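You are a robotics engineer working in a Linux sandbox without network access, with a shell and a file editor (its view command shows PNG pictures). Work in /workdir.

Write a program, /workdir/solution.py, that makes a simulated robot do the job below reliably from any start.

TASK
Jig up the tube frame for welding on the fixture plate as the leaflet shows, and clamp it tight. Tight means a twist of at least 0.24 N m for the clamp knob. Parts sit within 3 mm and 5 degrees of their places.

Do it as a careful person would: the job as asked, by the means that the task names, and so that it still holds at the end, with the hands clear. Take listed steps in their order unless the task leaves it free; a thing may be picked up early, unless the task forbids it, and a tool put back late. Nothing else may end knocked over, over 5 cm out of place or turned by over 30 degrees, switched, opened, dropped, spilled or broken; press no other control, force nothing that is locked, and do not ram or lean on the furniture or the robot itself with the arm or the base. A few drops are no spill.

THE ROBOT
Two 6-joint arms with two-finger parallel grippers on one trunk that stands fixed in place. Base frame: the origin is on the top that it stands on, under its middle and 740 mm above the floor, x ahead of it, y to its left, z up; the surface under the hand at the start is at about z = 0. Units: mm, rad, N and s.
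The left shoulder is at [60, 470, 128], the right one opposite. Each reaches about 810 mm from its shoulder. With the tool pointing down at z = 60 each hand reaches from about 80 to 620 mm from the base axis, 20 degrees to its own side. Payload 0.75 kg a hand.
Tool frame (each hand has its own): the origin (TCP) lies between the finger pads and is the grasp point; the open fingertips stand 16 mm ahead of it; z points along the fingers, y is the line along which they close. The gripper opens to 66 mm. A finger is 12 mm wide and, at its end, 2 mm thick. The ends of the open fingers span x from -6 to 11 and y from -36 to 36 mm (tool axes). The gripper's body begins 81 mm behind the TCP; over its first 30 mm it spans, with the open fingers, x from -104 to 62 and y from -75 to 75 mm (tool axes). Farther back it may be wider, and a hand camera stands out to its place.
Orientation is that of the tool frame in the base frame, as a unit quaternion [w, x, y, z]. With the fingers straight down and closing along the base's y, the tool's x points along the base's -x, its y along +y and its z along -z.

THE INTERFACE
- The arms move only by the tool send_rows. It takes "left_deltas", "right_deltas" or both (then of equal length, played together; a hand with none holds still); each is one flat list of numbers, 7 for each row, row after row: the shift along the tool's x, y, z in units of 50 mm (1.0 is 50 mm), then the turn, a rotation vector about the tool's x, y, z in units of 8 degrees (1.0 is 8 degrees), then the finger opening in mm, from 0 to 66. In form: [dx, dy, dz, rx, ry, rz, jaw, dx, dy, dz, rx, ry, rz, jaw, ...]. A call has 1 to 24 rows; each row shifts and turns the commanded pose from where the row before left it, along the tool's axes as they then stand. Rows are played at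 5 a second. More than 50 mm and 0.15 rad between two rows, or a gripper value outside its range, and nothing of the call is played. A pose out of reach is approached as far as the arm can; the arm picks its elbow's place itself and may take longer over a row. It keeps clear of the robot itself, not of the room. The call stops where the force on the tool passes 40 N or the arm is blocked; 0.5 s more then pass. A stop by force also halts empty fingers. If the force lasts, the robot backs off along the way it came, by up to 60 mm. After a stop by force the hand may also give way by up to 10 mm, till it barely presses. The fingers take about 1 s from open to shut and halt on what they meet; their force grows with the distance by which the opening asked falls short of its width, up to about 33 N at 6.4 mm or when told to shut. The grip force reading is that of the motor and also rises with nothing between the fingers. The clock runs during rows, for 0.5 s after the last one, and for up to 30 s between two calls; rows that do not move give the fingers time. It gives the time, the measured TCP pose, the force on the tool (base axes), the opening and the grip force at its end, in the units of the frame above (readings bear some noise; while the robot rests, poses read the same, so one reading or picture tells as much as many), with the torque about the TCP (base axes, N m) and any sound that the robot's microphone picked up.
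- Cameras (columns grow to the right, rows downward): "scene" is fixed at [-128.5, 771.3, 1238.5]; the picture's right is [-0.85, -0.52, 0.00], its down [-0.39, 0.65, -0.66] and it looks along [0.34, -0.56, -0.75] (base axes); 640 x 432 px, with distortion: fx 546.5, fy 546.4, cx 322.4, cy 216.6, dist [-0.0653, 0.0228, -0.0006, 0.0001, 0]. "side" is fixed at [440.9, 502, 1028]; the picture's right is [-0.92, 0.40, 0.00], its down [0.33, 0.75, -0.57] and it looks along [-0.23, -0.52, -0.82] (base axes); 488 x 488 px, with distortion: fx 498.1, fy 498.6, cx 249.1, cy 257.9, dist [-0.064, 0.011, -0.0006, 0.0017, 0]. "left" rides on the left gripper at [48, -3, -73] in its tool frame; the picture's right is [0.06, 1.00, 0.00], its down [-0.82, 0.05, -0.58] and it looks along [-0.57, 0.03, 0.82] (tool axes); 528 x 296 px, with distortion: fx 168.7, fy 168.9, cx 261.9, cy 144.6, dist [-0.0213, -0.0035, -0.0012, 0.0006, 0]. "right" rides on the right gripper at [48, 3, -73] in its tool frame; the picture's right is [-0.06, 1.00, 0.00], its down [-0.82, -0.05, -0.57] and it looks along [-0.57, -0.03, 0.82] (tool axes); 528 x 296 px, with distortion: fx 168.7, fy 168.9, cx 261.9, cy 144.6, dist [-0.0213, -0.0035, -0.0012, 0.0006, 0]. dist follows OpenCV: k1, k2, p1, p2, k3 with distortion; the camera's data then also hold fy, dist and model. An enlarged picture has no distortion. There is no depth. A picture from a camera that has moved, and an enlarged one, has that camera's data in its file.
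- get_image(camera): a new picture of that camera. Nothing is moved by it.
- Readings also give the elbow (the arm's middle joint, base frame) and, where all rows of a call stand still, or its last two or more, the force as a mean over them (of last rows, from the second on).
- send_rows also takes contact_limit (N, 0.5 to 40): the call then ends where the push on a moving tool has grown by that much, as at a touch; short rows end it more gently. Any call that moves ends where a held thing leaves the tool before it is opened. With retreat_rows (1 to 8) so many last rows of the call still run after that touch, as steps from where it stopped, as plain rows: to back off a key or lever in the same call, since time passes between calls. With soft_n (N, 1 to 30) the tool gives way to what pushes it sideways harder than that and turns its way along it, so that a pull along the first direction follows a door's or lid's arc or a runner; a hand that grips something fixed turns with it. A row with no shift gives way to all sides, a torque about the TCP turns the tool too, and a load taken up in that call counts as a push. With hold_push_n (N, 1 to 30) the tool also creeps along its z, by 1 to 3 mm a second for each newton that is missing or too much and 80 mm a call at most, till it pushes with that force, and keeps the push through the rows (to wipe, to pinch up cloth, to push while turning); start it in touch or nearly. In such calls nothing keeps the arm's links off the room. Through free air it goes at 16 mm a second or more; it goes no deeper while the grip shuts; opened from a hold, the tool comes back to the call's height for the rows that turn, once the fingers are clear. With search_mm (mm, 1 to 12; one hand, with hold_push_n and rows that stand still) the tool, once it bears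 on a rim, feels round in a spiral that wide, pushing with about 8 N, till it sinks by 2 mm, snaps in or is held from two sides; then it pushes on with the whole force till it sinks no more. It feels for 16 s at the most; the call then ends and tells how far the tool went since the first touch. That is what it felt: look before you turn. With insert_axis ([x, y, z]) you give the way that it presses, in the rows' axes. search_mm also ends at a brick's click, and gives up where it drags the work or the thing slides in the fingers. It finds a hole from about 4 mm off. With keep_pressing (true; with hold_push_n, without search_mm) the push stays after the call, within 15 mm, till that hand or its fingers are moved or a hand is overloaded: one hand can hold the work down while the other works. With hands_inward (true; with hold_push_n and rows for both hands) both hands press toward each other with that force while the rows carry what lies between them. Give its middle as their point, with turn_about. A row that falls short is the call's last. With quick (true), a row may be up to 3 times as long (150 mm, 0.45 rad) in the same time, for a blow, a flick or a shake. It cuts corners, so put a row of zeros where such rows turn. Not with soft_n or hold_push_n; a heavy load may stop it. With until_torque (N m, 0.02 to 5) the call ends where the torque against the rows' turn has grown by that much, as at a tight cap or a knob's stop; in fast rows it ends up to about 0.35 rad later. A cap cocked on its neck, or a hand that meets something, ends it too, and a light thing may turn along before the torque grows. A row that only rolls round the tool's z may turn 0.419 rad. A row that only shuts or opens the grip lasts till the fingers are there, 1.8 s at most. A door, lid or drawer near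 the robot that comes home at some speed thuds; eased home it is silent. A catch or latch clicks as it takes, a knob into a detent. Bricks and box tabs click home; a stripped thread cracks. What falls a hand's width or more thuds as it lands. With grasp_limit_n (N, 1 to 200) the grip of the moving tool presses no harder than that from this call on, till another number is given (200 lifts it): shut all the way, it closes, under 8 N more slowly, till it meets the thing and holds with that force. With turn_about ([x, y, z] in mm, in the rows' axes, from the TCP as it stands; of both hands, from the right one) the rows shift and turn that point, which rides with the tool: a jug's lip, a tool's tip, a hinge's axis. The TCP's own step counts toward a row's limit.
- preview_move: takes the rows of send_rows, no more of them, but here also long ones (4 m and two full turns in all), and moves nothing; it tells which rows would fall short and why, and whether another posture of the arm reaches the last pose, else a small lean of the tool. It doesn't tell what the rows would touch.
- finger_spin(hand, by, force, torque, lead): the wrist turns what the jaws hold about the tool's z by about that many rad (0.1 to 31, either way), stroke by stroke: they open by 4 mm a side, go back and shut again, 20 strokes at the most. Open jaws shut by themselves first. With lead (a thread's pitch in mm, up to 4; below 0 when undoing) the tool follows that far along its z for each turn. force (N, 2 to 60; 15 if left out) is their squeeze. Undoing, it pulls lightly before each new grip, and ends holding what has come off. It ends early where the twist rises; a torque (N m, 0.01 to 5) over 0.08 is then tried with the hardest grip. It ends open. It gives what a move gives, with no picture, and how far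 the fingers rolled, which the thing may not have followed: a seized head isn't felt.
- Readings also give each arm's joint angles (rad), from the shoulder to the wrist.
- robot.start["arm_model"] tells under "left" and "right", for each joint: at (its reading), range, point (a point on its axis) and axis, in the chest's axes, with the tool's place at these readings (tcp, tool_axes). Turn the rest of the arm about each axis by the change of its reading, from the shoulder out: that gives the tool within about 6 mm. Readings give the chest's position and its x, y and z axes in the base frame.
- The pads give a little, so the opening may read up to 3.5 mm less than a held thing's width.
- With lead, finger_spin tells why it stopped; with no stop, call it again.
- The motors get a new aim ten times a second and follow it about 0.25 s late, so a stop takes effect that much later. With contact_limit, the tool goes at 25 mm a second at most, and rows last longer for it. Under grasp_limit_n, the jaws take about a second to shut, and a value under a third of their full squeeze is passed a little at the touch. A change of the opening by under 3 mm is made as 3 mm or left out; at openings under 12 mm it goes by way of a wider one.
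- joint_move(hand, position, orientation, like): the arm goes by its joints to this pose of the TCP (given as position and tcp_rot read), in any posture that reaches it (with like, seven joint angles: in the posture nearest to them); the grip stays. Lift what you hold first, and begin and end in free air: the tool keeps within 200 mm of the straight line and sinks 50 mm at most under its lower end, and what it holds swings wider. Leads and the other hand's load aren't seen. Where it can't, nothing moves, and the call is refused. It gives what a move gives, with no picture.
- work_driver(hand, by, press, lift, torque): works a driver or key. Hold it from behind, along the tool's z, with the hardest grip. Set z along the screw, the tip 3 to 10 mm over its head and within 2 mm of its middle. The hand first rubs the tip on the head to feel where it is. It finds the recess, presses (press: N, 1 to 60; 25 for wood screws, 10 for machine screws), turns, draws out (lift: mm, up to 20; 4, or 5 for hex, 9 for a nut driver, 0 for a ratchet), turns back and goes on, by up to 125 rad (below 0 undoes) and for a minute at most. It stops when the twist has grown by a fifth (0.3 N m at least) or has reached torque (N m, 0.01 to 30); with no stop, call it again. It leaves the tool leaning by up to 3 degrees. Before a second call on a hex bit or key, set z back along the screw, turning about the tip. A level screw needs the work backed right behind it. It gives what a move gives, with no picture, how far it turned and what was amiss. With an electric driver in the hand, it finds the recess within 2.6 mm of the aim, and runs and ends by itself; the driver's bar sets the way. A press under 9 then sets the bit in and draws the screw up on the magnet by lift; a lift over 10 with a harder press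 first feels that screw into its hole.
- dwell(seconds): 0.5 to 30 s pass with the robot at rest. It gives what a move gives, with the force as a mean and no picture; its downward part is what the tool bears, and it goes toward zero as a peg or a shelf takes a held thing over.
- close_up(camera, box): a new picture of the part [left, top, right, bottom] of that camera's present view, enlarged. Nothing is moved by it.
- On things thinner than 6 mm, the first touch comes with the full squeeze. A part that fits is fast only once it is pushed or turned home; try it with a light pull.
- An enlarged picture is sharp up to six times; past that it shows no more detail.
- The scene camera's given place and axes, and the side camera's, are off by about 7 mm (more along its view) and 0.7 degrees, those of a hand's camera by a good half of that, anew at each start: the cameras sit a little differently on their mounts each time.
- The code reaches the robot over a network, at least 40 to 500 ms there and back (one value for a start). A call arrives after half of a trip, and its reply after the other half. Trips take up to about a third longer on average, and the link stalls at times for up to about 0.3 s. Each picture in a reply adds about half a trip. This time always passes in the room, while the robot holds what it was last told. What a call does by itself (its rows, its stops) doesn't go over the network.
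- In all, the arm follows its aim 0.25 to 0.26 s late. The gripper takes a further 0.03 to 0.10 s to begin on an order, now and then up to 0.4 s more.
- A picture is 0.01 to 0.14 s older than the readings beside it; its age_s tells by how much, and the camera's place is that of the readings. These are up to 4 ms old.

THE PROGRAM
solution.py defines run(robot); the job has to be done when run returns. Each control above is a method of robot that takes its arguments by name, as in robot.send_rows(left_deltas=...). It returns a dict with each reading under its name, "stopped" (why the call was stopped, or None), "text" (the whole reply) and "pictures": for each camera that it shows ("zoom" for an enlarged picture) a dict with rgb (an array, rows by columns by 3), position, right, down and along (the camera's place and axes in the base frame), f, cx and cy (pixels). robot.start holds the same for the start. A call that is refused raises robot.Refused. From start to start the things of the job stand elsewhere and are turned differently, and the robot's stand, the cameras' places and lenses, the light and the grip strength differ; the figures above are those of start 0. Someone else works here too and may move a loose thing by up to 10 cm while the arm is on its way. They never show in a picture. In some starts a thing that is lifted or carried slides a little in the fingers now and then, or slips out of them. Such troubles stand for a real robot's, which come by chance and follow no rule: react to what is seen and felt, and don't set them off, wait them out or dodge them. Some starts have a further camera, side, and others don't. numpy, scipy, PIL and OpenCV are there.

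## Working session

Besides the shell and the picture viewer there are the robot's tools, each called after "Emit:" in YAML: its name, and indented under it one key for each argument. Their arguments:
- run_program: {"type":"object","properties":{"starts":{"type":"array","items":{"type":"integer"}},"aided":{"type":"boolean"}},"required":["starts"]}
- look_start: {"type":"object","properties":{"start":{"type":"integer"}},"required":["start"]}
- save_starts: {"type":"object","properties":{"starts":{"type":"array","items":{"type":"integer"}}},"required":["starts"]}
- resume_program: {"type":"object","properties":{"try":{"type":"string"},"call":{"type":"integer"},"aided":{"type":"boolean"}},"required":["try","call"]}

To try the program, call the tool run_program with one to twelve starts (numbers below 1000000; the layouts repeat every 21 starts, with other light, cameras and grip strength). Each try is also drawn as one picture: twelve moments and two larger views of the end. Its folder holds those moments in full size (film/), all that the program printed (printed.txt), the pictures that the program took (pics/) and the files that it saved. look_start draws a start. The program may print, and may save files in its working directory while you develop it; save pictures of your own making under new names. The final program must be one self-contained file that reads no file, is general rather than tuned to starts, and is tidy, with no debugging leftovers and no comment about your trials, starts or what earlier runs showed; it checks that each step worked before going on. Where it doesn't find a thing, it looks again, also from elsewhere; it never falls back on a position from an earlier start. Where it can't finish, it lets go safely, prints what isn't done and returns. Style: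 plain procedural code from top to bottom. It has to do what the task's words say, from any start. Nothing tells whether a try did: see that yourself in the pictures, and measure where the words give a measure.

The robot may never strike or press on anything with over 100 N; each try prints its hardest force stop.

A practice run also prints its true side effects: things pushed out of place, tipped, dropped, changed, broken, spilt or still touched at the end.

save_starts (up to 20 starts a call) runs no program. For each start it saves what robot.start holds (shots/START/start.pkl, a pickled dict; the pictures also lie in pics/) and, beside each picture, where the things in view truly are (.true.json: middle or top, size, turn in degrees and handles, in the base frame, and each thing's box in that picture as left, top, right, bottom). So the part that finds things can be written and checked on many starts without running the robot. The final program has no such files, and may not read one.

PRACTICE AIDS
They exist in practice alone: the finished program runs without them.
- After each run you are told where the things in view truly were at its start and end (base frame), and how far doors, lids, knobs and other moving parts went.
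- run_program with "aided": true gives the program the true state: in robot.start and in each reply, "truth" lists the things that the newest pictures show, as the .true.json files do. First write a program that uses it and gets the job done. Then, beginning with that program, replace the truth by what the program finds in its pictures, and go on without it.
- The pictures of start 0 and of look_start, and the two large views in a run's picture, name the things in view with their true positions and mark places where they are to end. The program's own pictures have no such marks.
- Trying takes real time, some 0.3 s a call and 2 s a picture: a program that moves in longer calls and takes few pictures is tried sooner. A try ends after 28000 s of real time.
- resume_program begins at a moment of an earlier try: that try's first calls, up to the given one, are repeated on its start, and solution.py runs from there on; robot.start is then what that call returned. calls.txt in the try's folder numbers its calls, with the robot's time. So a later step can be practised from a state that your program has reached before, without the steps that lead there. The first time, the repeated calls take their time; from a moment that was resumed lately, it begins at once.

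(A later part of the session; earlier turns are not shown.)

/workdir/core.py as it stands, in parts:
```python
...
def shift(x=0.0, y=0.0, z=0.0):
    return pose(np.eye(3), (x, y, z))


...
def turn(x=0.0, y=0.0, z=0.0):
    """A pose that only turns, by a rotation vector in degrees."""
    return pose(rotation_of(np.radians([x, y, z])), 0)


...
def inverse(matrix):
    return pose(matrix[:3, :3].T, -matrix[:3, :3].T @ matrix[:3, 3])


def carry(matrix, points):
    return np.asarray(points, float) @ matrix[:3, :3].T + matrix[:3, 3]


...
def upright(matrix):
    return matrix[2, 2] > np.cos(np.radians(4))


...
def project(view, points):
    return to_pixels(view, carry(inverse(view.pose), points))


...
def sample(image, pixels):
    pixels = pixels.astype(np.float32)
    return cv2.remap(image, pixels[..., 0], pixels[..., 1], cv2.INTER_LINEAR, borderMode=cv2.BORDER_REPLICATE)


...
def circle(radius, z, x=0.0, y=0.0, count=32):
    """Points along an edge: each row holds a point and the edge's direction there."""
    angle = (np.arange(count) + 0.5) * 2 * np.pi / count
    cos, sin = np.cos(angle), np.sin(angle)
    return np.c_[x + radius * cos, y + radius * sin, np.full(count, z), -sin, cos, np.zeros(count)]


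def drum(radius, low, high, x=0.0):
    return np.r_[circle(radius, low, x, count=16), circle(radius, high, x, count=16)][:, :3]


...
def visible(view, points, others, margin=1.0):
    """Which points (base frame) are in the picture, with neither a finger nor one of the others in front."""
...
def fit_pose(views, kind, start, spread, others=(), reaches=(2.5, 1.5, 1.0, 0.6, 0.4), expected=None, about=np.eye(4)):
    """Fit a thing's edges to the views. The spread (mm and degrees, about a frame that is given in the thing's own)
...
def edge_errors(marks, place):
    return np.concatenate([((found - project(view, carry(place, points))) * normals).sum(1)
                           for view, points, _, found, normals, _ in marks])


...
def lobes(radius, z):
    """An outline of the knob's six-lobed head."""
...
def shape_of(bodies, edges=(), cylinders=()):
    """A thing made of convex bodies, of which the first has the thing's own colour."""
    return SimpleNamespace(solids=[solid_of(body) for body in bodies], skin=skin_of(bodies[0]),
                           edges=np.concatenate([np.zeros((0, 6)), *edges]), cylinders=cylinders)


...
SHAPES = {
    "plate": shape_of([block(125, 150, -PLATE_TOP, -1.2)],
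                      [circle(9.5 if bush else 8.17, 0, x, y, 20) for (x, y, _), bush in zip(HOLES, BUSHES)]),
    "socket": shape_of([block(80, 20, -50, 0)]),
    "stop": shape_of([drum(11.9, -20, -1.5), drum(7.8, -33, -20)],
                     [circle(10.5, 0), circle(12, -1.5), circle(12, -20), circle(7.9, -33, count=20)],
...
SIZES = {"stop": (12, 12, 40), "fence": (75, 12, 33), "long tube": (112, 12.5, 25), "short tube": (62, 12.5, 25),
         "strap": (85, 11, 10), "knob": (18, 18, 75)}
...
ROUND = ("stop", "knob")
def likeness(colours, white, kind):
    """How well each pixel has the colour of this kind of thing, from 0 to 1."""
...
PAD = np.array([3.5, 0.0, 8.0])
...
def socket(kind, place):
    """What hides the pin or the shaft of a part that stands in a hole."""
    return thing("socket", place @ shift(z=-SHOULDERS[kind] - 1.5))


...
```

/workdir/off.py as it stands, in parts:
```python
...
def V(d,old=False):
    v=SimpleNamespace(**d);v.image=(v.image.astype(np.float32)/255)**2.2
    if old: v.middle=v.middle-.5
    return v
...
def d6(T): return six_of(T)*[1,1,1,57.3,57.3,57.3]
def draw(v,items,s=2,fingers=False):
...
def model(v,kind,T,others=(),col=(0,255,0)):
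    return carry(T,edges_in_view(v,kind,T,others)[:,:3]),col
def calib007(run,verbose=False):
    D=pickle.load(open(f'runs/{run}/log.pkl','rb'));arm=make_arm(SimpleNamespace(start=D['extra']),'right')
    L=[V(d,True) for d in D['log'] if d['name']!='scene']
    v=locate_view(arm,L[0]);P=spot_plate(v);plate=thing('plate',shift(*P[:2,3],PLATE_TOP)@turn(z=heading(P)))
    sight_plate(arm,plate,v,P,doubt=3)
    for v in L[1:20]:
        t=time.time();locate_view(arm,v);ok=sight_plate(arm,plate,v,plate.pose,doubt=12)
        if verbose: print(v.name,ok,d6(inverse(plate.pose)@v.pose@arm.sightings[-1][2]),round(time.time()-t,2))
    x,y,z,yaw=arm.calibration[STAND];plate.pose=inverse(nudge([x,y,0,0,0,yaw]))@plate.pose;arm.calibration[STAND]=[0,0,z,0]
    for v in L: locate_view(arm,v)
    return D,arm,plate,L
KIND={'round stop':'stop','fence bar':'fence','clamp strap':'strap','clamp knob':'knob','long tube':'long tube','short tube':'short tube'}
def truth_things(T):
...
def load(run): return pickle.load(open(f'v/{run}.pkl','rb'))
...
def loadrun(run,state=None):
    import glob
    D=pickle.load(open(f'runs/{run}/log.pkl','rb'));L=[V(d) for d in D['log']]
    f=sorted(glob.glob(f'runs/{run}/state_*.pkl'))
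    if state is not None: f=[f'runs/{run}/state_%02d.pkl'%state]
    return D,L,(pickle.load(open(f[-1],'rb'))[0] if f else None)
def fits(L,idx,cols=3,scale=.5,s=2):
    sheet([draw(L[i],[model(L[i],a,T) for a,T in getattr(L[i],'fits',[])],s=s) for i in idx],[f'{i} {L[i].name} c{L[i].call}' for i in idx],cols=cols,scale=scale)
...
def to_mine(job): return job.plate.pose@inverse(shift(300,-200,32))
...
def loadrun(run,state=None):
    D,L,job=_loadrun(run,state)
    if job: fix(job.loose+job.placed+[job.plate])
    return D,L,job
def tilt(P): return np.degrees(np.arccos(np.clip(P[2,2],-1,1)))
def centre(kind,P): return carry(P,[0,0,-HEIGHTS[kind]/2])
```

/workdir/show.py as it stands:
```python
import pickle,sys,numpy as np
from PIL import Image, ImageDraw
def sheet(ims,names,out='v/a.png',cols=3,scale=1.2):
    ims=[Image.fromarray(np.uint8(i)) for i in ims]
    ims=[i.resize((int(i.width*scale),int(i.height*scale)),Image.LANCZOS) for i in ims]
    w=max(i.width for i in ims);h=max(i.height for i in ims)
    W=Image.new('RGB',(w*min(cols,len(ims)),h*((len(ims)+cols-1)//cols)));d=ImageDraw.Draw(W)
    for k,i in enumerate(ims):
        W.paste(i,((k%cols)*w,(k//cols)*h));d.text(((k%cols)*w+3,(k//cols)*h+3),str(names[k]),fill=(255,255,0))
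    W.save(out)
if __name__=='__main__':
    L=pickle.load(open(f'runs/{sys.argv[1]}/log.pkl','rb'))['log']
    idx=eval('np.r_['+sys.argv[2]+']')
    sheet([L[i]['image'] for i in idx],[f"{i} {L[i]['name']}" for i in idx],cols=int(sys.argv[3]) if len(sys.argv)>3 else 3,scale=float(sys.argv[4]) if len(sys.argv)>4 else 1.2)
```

View /workdir/v/a.png

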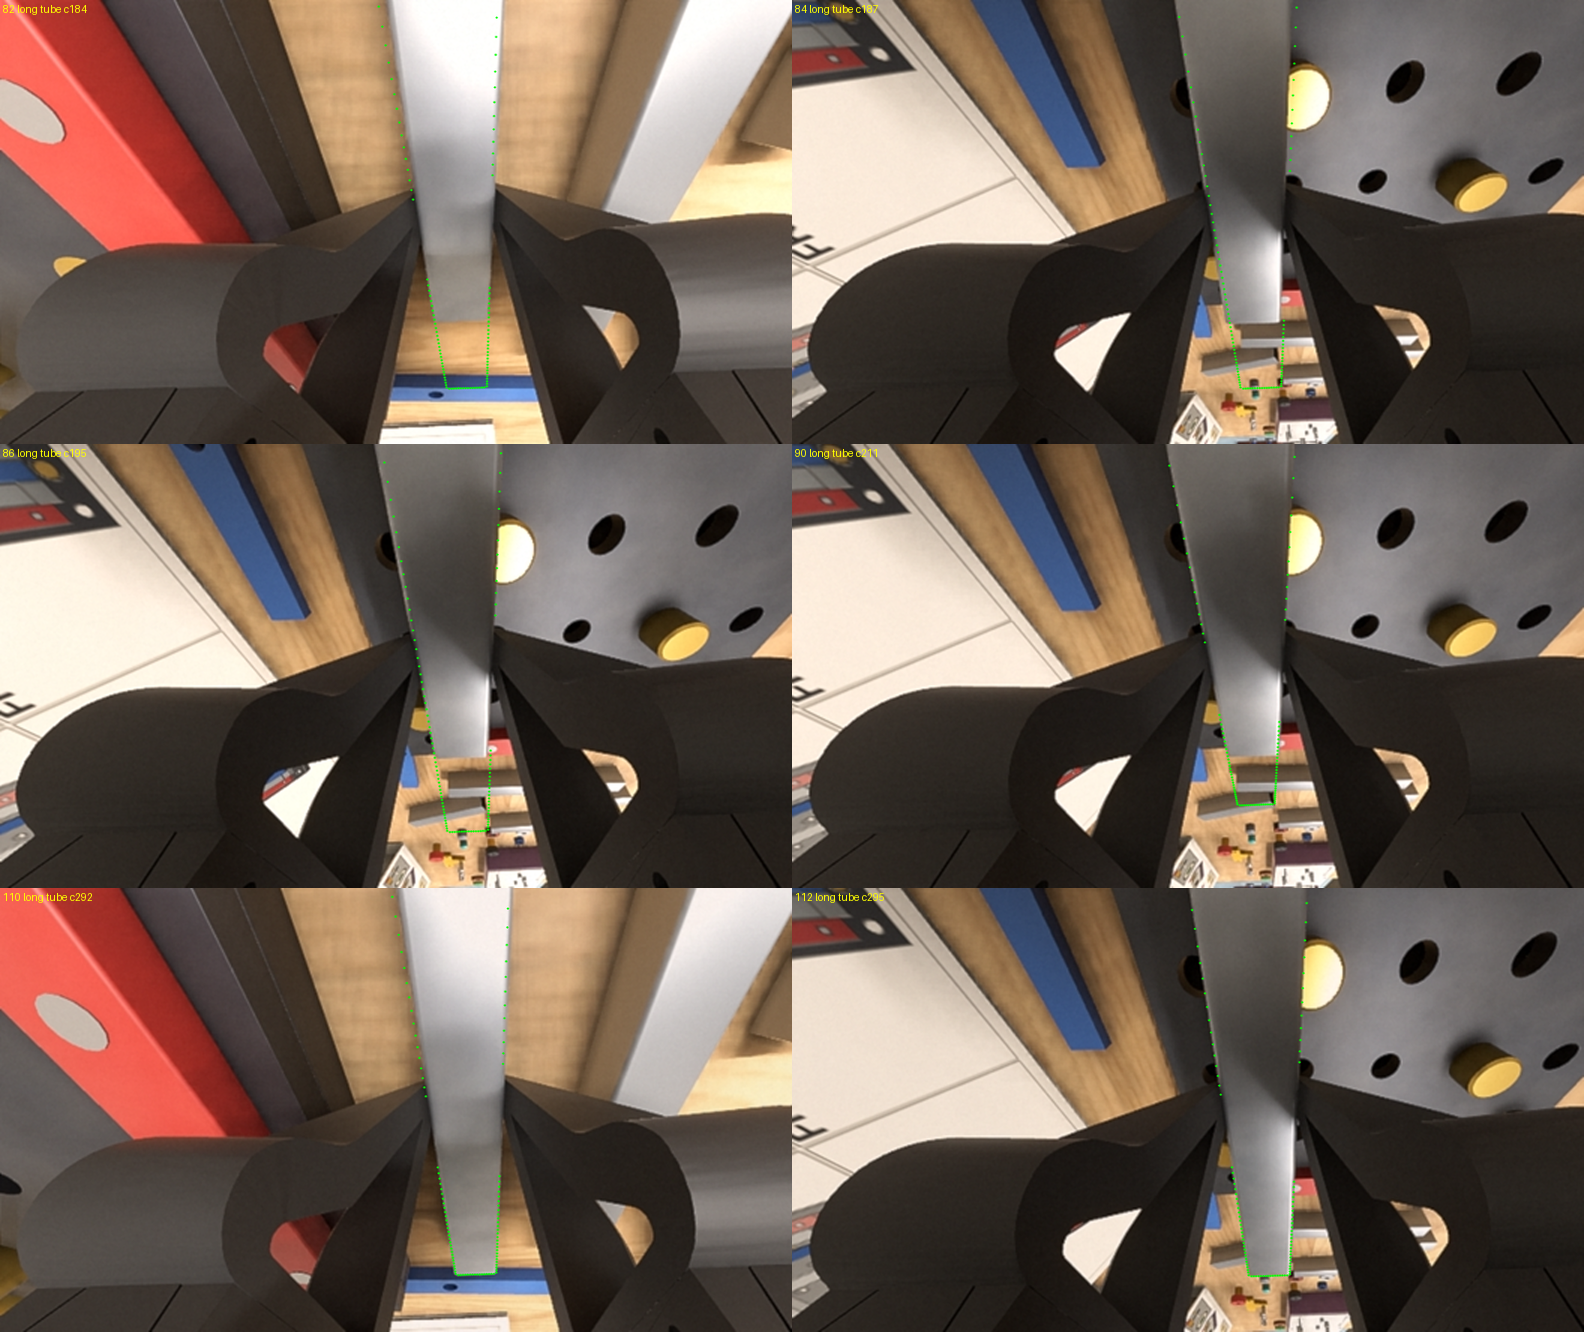

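```bash
cd /workdir && cat > an34.py <<'E'
from off import *
D,L,job=loadrun('028_start15',16)
M=to_mine(job)
last=None
for i in range(149,200):
    v=L[i]
    for t in v.truth or []:
        if t['name']=='clamp knob' and abs(t['centre'][1]+125)>10:
            c=carry(M,t['centre'])
            f=[T for k,T in getattr(v,'fits',[]) if k=='knob']
            print(i,v.call,'true',c,t['yaw'],t['tilt'],*(['fit-true',centre('knob',f[-1])-c,'%.1f'%tilt(f[-1])] if f else []))
fits(L,[150,152,153,155,157,163],cols=2,scale=.75)
E
python3 an34.py | head -30; sed -n '335,360p' runs/028_start15/notes.txt | cut -c1-130
```

```text
149 401 true [ 192.25 -523.21   41.  ] -94.0 0
150 401 true [ 192.25 -523.21   41.  ] -94.0 0 fit-true [1.44 0.48 0.04] 0.0
151 402 true [ 192.25 -523.21   41.  ] -94.0 0
152 402 true [ 192.25 -523.21   41.  ] -94.0 0 fit-true [1.06 1.   0.32] 0.0
153 406 true [ 192.25 -523.21   41.  ] -95.0 0 fit-true [ 1.5  -0.37  0.4 ] 0.1
154 409 true [ 292.93 -272.67  113.  ] -95.0 0
155 409 true [ 292.93 -272.67  112.  ] -95.0 0 fit-true [ -2.1    1.12 -79.  ] 0.0
156 414 true [ 296.93 -271.65  109.  ] -95.0 8
157 414 true [ 296.93 -271.65  109.  ] -95.0 8 fit-true [ -6.1    0.17 -76.  ] 0.0
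158 417 true [ 293.92 -269.67  110.  ] -94.0 8
159 417 true [ 293.92 -269.67  110.  ] -94.0 9 fit-true [ -3.09  -1.68 -77.  ] 0.0
160 422 true [ 294.91 -268.66  111.  ] -94.0 9
161 422 true [ 294.91 -267.66  111.  ] -94.0 9 fit-true [ -4.08  -3.74 -78.  ] 0.0
162 425 true [ 294.92 -270.66  111.  ] -100.0 9
163 425 true [ 294.92 -270.66  111.  ] -100.0 9 fit-true [ -4.09  -0.71 -78.01] 0.0
164 428 true [ 295.91 -268.66  111.  ] -99.0 9
165 428 true [ 295.91 -268.66  111.  ] -99.0 9 fit-true [ -5.08  -2.88 -78.01] 0.0
166 431 true [ 294.91 -268.66  111.  ] -99.0 9
167 431 true [ 294.91 -268.66  111.  ] -99.0 9 fit-true [ -4.08  -2.76 -78.01] 0.0
168 438 true [ 294.92 -270.66  111.  ] -100.0 9
169 438 true [ 294.92 -270.66  112.  ] -100.0 9 fit-true [ -4.09  -0.75 -79.01] 0.0
170 442 true [ 294.92 -269.66  101.  ] -100.0 9
171 450 true [441.34  30.11  13.  ] -105.0 76
172 450 true [441.34  30.11  13.  ] -105.0 76
173 451 true [441.34  30.11  13.  ] -105.0 76
174 452 true [441.34  30.11  13.  ] -105.0 76
175 453 true [441.34  30.11  13.  ] -105.0 76
176 454 true [441.34  30.11  13.  ] -105.0 76 fit-true [ 0.47  0.87 -2.11] 76.8
177 455 true [441.34  30.11  13.  ] -105.0 76
178 455 true [441.34  30.11  13.  ] -105.0 76 fit-true [ 1.08 -0.74 -1.44] 76.8
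442 STATE 50 call 654
445 bring knob [3.0 0.2 0.8 3.0 0.2 0.8] 1.9
446 bring knob [2.2 0.1 0.4 2.2 0.1 0.4] 4.2
450 trim plate sh0.90 n103 #171 [0.3 0.4 0.4 -0.1 -0.0 0.0]
450 measure strap sh1.00 n172 #172 [-0.1 0.4 1.2 -0.0 -0.1 -0.1] [-0.1 -74.6 36.2]
454 pin knob sh0.55 n348 #176 [415.0 30.6 17.2] [-54.3 11.6 13.1] -136.2
455 examine knob sh0.46 n58 #178
461 grasp knob [-1.4 -3.2 0.6] [0.8 -4.9 -1.6 0.8 0.4 -1.1] 34.2 pitch 18 yaw -1
461 grip knob sh0.36 n36 #179 [0.1 -0.2 -0.0 0.0 0.0 -0.0] / 0.36 0.36
464 bring knob [0.6 -0.1 -1.4 0.6 -0.1 -1.4] 4.1
464 trim plate sh0.95 n82 #180 [0.3 1.1 0.3 0.0 -0.0 0.0]
464 grip knob sh0.32 n32 #181 [0.4 -0.3 0.1 0.0 0.0 -0.0] / 0.32 0.36
464 strap knob sh0.96 n26 #181 [0.0 -0.1 0.0 -0.0 -0.0 -0.0]
465 bring knob [0.9 -0.7 -0.3 0.9 -0.7 -0.3] 7.6
466 bring knob [-2.0 -0.7 4.5 -2.0 -0.7 4.5] 20.4
467 bring knob [-1.1 -0.4 1.3 -1.1 -0.4 1.3] -7.3
467 trim plate sh0.91 n84 #182 [0.1 -0.2 0.1 0.0 -0.0 0.0]
467 grip knob sh0.29 n30 #183 [-0.0 -0.0 0.1 0.0 0.0 0.0] / 0.29 0.36
467 strap knob sh0.96 n27 #183 [0.0 -0.0 0.0 -0.0 -0.0 0.0]
468 bring knob [-0.6 -1.3 0.0 -0.6 -1.3 0.0] 4.5
469 bring knob [0.4 -1.1 0.8 0.4 -1.1 0.8] -7.3
470 bring knob [0.2 -0.7 -0.2 0.2 -0.7 -0.2] 3.5
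471 bring knob [-0.2 -0.9 4.4 -0.2 -0.9 4.4] 20.2
472 bring knob [0.0 -0.8 0.7 0.0 -0.8 0.7] -5.3
472 trim plate sh0.97 n88 #184 [-0.1 0.1 0.1 0.0 -0.0 0.0]
472 grip knob sh0.34 n35 #185 [0.1 -0.2 0.0 0.0 0.0 -0.0] / 0.34 0.38
```

View /workdir/v/a.png

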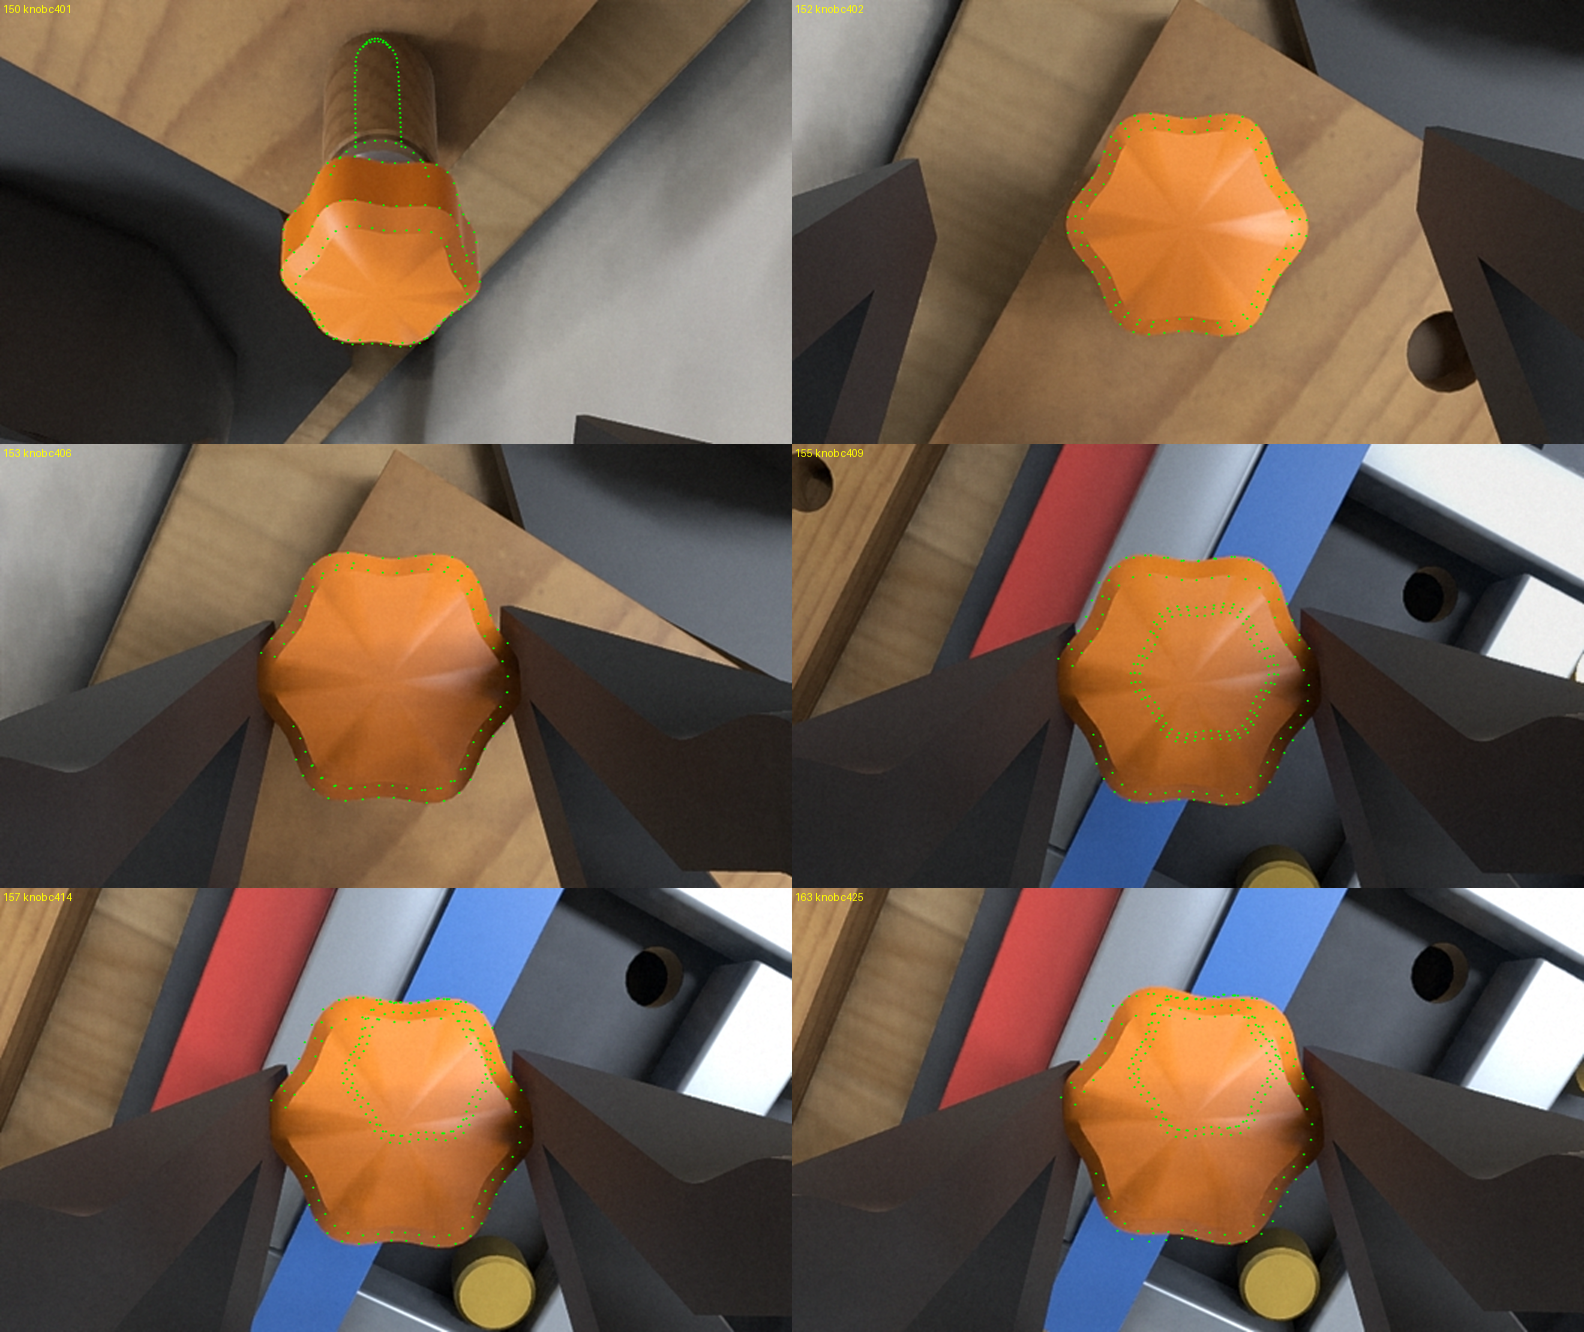

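```bash
cd /workdir
cat > an35.py <<'E'
from off import *
import glob
rows={}
for run in sorted(glob.glob('runs/02[1368]_start*')):
    try: D=pickle.load(open(run+'/log.pkl','rb'))
    except Exception: continue
    for i,d in enumerate(D['log']):
        if 'grip' in d and not d['grip'][2]:
            v=V(d);kind=d['grip'][0];start=v.tool@d['grip'][1];pads=inverse(d['grip'][1])@shift(*PAD)
            spread=np.array([0.4 if kind=='long tube' else 1.2,1,.5,.2,.3,.3])
            f=fit_pose([v],kind,start,spread,[socket(kind,start)]*int(upright(start)),(2.5,1.5,1,.7,.6),about=pads)
            _,pts,span,found,normals,clear=f.marks[0];err=edge_errors(f.marks,f.pose)
            end=np.abs(pts[:,0])>SIZES[kind][0]-.1
            rows.setdefault(kind,[]).append((f.share,((clear>.15)&(abs(err)<.6*span))[end].mean() if end.any() else -1,end.sum(),run[5:],i))
for k,r in rows.items():
    s=np.array([x[:3] for x in r]);print(k,len(r),'share',np.percentile(s[:,0],[0,5,25,50]),'end',np.percentile(s[:,1],[0,5,25,50]))
    print('  ',[(round(float(x[0]),2),round(float(x[1]),2),int(x[2]),*x[3:]) for x in sorted(r)[:4]])
    if k not in ROUND: print('  ',[(round(float(x[0]),2),round(float(x[1]),2),int(x[2]),*x[3:]) for x in sorted(r,key=lambda x:x[1])[:5]])
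E
python3 an35.py; cat runs/02[1368]_start*/notes.txt | grep SLID | awk '{print $3,$(NF-1),$NF}' | sort | awk '{a[$1]=a[$1]" "$3} END{for(k in a) print k,a[k]}'
```

```text
stop 114 share [0.71 0.83 0.88 0.92] end [-1.  -1.  -1.   0.5]
   [(0.71, 0.0, 1, '023_start19', 52), (0.72, 1.0, 1, '026_start2', 59), (0.75, 0.0, 1, '028_start15', 45), (0.76, 1.0, 1, '021_start10', 53)]
fence 38 share [0.6  0.63 0.72 0.75] end [0.   0.   0.06 1.  ]
   [(0.6, 1.0, 16, '028_start3', 75), (0.61, 1.0, 16, '026_start3', 73), (0.64, 1.0, 16, '026_start3', 66), (0.68, 1.0, 16, '028_start15', 66)]
   [(0.73, 0.0, 16, '021_start8', 59), (0.7, 0.0, 16, '021_start8', 65), (0.72, 0.0, 16, '021_start9', 59), (0.74, 0.0, 16, '023_start19', 73), (0.7, 0.0, 16, '026_start2', 66)]
long tube 40 share [0.41 0.64 0.78 0.82] end [-1.    0.06  1.    1.  ]
   [(0.41, 1.0, 16, '028_start3', 82), (0.63, 1.0, 16, '028_start8', 87), (0.64, 0.06, 16, '023_start12', 80), (0.7, 1.0, 16, '021_start8', 81)]
   [(0.92, -1.0, 0, '026_start2', 80), (0.73, 0.0, 16, '028_start3', 107), (0.64, 0.06, 16, '023_start12', 80), (0.81, 0.69, 16, '026_start2', 87), (0.78, 0.88, 16, '023_start19', 87)]
short tube 106 share [0.41 0.55 0.68 0.75] end [0.   0.47 0.5  0.56]
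   [(0.41, 0.0, 32, '026_start1', 114), (0.44, 0.38, 32, '026_start2', 107), (0.44, 0.41, 32, '023_start19', 107), (0.53, 0.47, 32, '023_start14', 126)]
   [(0.41, 0.0, 32, '026_start1', 114), (0.44, 0.38, 32, '026_start2', 107), (0.55, 0.41, 32, '023_start19', 104), (0.44, 0.41, 32, '023_start19', 107), (0.66, 0.44, 32, '026_start1', 104)]
strap 28 share [0.6  0.73 0.99 1.  ] end [0.5 1.  1.  1. ]
   [(0.6, 0.5, 14, '023_start14', 136), (0.6, 1.0, 14, '026_start1', 131), (0.97, 1.0, 14, '026_start2', 131), (0.98, 1.0, 14, '028_start8', 126)]
   [(0.6, 0.5, 14, '023_start14', 136), (1.0, 1.0, 14, '023_start12', 124), (0.98, 1.0, 14, '023_start12', 131), (0.98, 1.0, 14, '023_start15', 126), (1.0, 1.0, 14, '023_start15', 133)]
knob 27 share [0.36 0.47 0.67 0.7 ] end [0.   0.25 0.5  0.67]
   [(0.36, 0.25, 12, '028_start15', 179), (0.44, 0.62, 16, '028_start15', 153), (0.54, 0.83, 12, '028_start15', 243), (0.6, 1.0, 4, '026_start8', 138)]
fence  0.84 0.88 0.78 0.74 0.86 0.88 0.88 0.95 0.98 0.99
strap  1.00
short  0.76 0.82 0.88 0.83 0.85 0.74 0.85 0.85 0.87 0.79 0.88 0.80 0.88 0.85 0.90 0.98 0.82 0.82 0.83 0.87 0.96 0.87 0.94 0.90 0.91 0.89 0.93 0.94 0.93 0.93
long  0.54 0.56 0.52 0.96 0.94 0.56 0.98 0.93 0.94 0.92 0.94 0.95 1.00 0.69 0.96 1.00 0.90 0.95 0.94 0.91 0.95 0.97 0.91 0.97
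knob  0.62 0.83
stop  0.96
```

```bash
cd /workdir && cat > an36.py <<'E'
from off import *
items=[('026_start1',114),('026_start2',107),('023_start19',107),('023_start14',126),('023_start14',136),('026_start1',131),('028_start8',87),('023_start12',80),('021_start8',59)]
ims=[]
for run,i in items:
    D=pickle.load(open(f'runs/{run}/log.pkl','rb'));d=D['log'][i];v=V(d);kind=d['grip'][0]
    ims.append(draw(v,[model(v,kind,v.tool@d['grip'][1])]))
sheet(ims,[f'{r} {i}' for r,i in items],cols=3,scale=.5)
E
python3 an36.py
```

```text
(no output)
```

View /workdir/v/a.png

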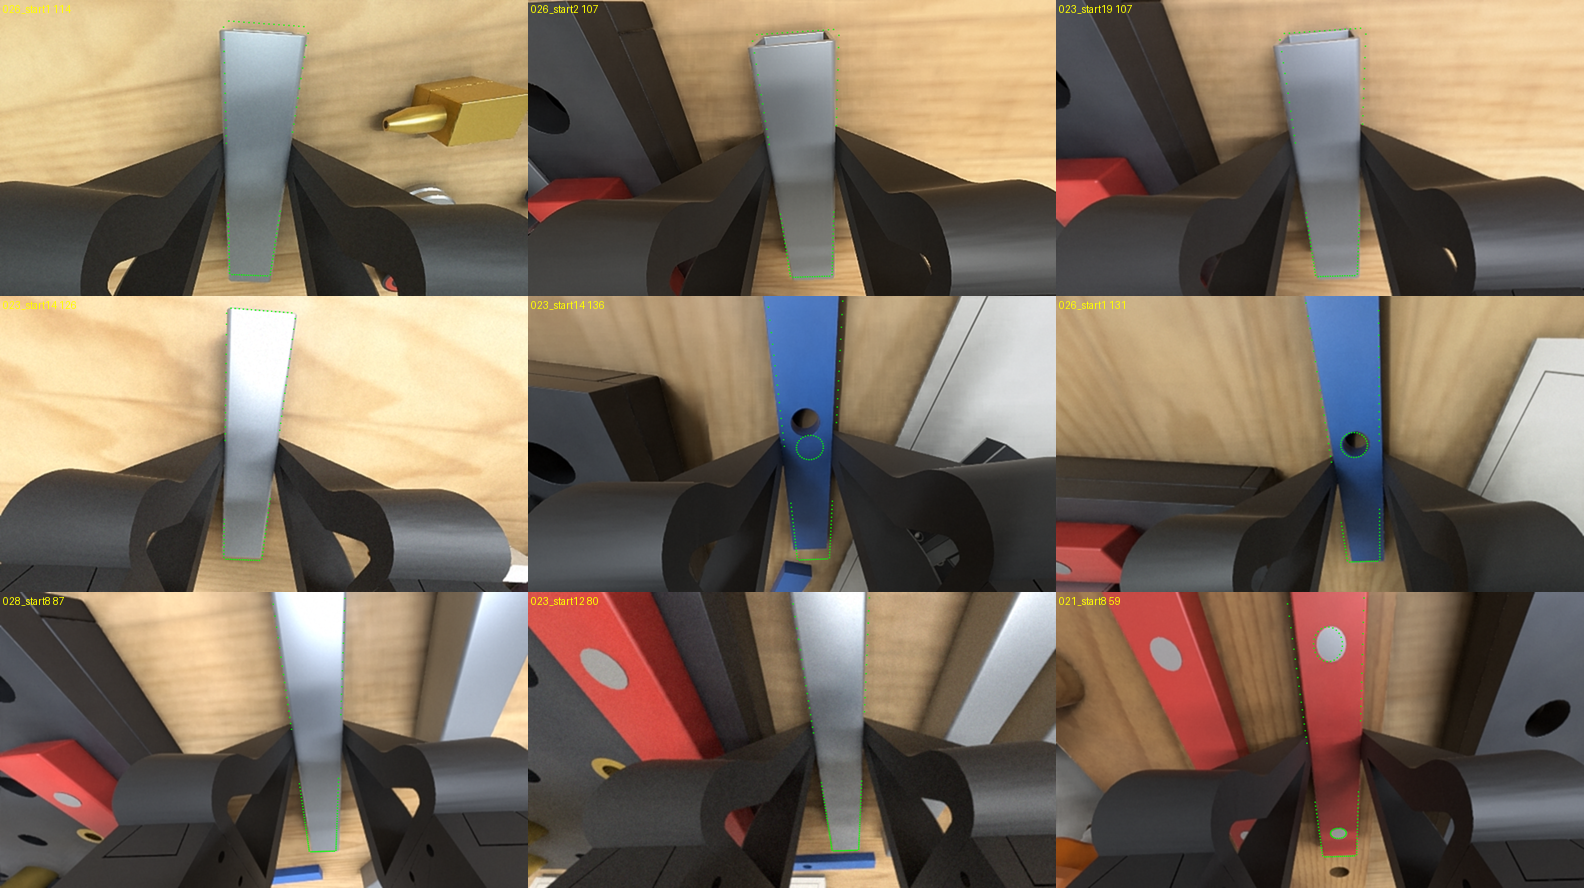

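```bash
cd /workdir && cat > an37.py <<'E'
from off import *
import glob
out=[]
for run in sorted(glob.glob('runs/02[1368]_start*')):
    try: D=pickle.load(open(run+'/log.pkl','rb'))
    except Exception: continue
    for i,d in enumerate(D['log']):
        if 'grip' in d and not d['grip'][2] and d['grip'][0] not in ROUND:
            v=V(d);kind=d['grip'][0];place=v.tool@d['grip'][1];length=SIZES[kind][0]
            points=carry(place,np.outer(np.arange(-length-100,length+100)+.5,[1,0,0]))
            like=(likeness(sample(v.image,project(v,points)[None])[0],v.white,kind)-.5)*visible(v,points,())
            c=np.convolve(like,np.ones(2*length),'valid')
            out.append((round(float(c.max()-c[94:107].max()),1),int(c.argmax()-100),kind,run[5:],i))
print(len(out),sorted(out)[::-1][:14])
E
python3 an37.py
cat > an38.py <<'E'
from off import *
import core
D,L,job=loadrun('028_start15',16)
for i in (152,153,155,248,252):
    v=L[i];T=[T for k,T in v.fits if k=='knob'][0] if i!=155 else v.tool@v.grip[1]
    # radial profile of edges on the plane z
    for z,r0 in((0,15.5),(-3,18)):
        res=[]
        for a in np.radians(np.arange(0,360,7.5)):
            r=np.arange(r0-2.2,r0+2.2,.05)+r0/15*np.cos(6*a);p=carry(T,np.c_[r*np.cos(a),r*np.sin(a),r*0+z])
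            if visible(v,p,()).all():
                g=np.linalg.norm(ndimage.gaussian_filter1d(sample(v.image,project(v,p)[None])[0],4,axis=0,order=1),axis=1)
                if z==0: g[60:]=0
                else: g[:25]=0
                res.append((a,r[g.argmax()]))
        a,r=np.array(res).T
        f=least_squares(lambda x:x[0]+x[1]*np.cos(6*a)+x[2]*np.sin(6*a)+x[3]*np.cos(a)+x[4]*np.sin(a)+x[5]*np.cos(12*a)-r,[r0,1,0,0,0,0],loss='cauchy',f_scale=.2)
        print(i,z,len(a),f.x,np.median(abs(f.fun)).round(2))
E
python3 an38.py
```

```text
212 [(28.5, -64, 'long tube', '028_start3', 82), (12.4, 52, 'long tube', '028_start3', 107), (3.6, -14, 'strap', '023_start14', 136), (0.6, 8, 'long tube', '026_start2', 87), (0.0, 3, 'strap', '028_start15', 124), (0.0, 3, 'strap', '023_start15', 126), (0.0, 3, 'long tube', '026_start1', 87), (0.0, 3, 'long tube', '023_start19', 80), (0.0, 2, 'strap', '028_start8', 126), (0.0, 2, 'strap', '023_start17', 135), (0.0, 2, 'strap', '023_start17', 128), (0.0, 2, 'strap', '023_start12', 131), (0.0, 2, 'short tube', '026_start2', 114), (0.0, 2, 'short tube', '026_start2', 104)]
152 0 48 [15.05  1.03  0.03 -0.03 -0.02  0.02] 0.04
152 -3 48 [18.05  1.23  0.01 -0.   -0.03  0.01] 0.01
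153 0 38 [15.22  1.39 -0.05 -0.05  0.02  0.22] 0.07
153 -3 33 [18.01  1.23 -0.06  0.01 -0.01  0.01] 0.02
155 0 38 [14.96  0.98 -0.05  0.16 -0.16  0.01] 0.06
155 -3 33 [18.01  1.22 -0.07  0.19 -0.23  0.  ] 0.02
248 0 48 [15.36  1.36 -0.06  0.4  -0.04  0.22] 0.18
248 -3 48 [18.    1.24 -0.   -0.03  0.01  0.01] 0.03
252 0 48 [15.47  1.34 -0.02 -0.36 -0.05  0.2 ] 0.15
252 -3 48 [17.99  1.23  0.01  0.03  0.    0.02] 0.03
```

```bash
cd /workdir && cat > an39.py <<'E'
from off import *
import core,glob
def variant(rtop,lob):
    bodies=[np.r_[drum(13.9,-13,0),drum(16.7,-13,-3)],np.r_[drum(8,-24,-13),drum(10,-27,-24)],np.r_[drum(4.6,-64.5,-27),drum(3.2,-67.7,-64)]]
    if lob: bodies+=[np.concatenate([carry(turn(z=yaw),drum(7,-13,-3,x)) for x in(-12.1,12.1)]) for yaw in(0,60,120)]
    return shape_of(bodies,[lobes(rtop,0),lobes(18,-3),lobes(18,-13),circle(10.3,-27),circle(4.7,-64.6),circle(3.3,-67.8)],[(4.85,-63,-30)])
V0=[]
for run in sorted(glob.glob('runs/02[68]_start*')):
    try: D=pickle.load(open(run+'/log.pkl','rb'))
    except Exception: continue
    for i,d in enumerate(D['log']):
        T=[T for k,T in d.get('fits',[]) if k=='knob']
        if T and upright(T[0]) and not(run.endswith('028_start15') and 154<i<200): V0.append((V(d),T[0],'grip' in d and d['grip'][2]))
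for rtop,lob in((15.5,0),(15.05,0),(15.05,1),(15.25,1)):
    SHAPES['knob']=variant(rtop,lob);r=[]
    for v,T,held in V0:
        f=fit_pose([v],'knob',T,np.array([2,2,2,.5,.5,3]),[] if held else [socket('knob',T)]);r.append((f.share,f.count,held,d6(inverse(T)@f.pose)[2]))
    r=np.array(r)
    for h in(0,1): print(rtop,lob,h,(r[:,2]==h).sum(),np.percentile(r[r[:,2]==h,0],[0,10,50,90]),np.percentile(r[r[:,2]==h,1],[0,50]),np.percentile(r[r[:,2]==h,3],[10,50,90]))
E
python3 an39.py
```

```text
15.5 0 0 154 [0.38 0.56 0.6  0.67] [40.  73.5] [-0.12 -0.    0.14]
15.5 0 1 19 [0.47 0.67 0.77 0.81] [ 47. 138.] [-0.3  -0.06  0.1 ]
15.05 0 0 154 [0.57 0.66 0.72 0.8 ] [68. 89.] [-0.1  -0.01  0.33]
15.05 0 1 19 [0.69 0.71 0.83 0.87] [ 70. 147.] [-0.21  0.19  0.35]
15.05 1 0 154 [0.63 0.7  0.75 0.82] [65. 89.] [-0.1  -0.01  0.33]
15.05 1 1 19 [0.7  0.75 0.84 0.87] [ 69. 146.] [-0.2   0.19  0.35]
15.25 1 0 154 [0.56 0.61 0.69 0.76] [61. 82.] [-0.12 -0.01  0.25]
15.25 1 1 19 [0.66 0.72 0.8  0.87] [ 60. 141.] [-0.26  0.08  0.26]
```

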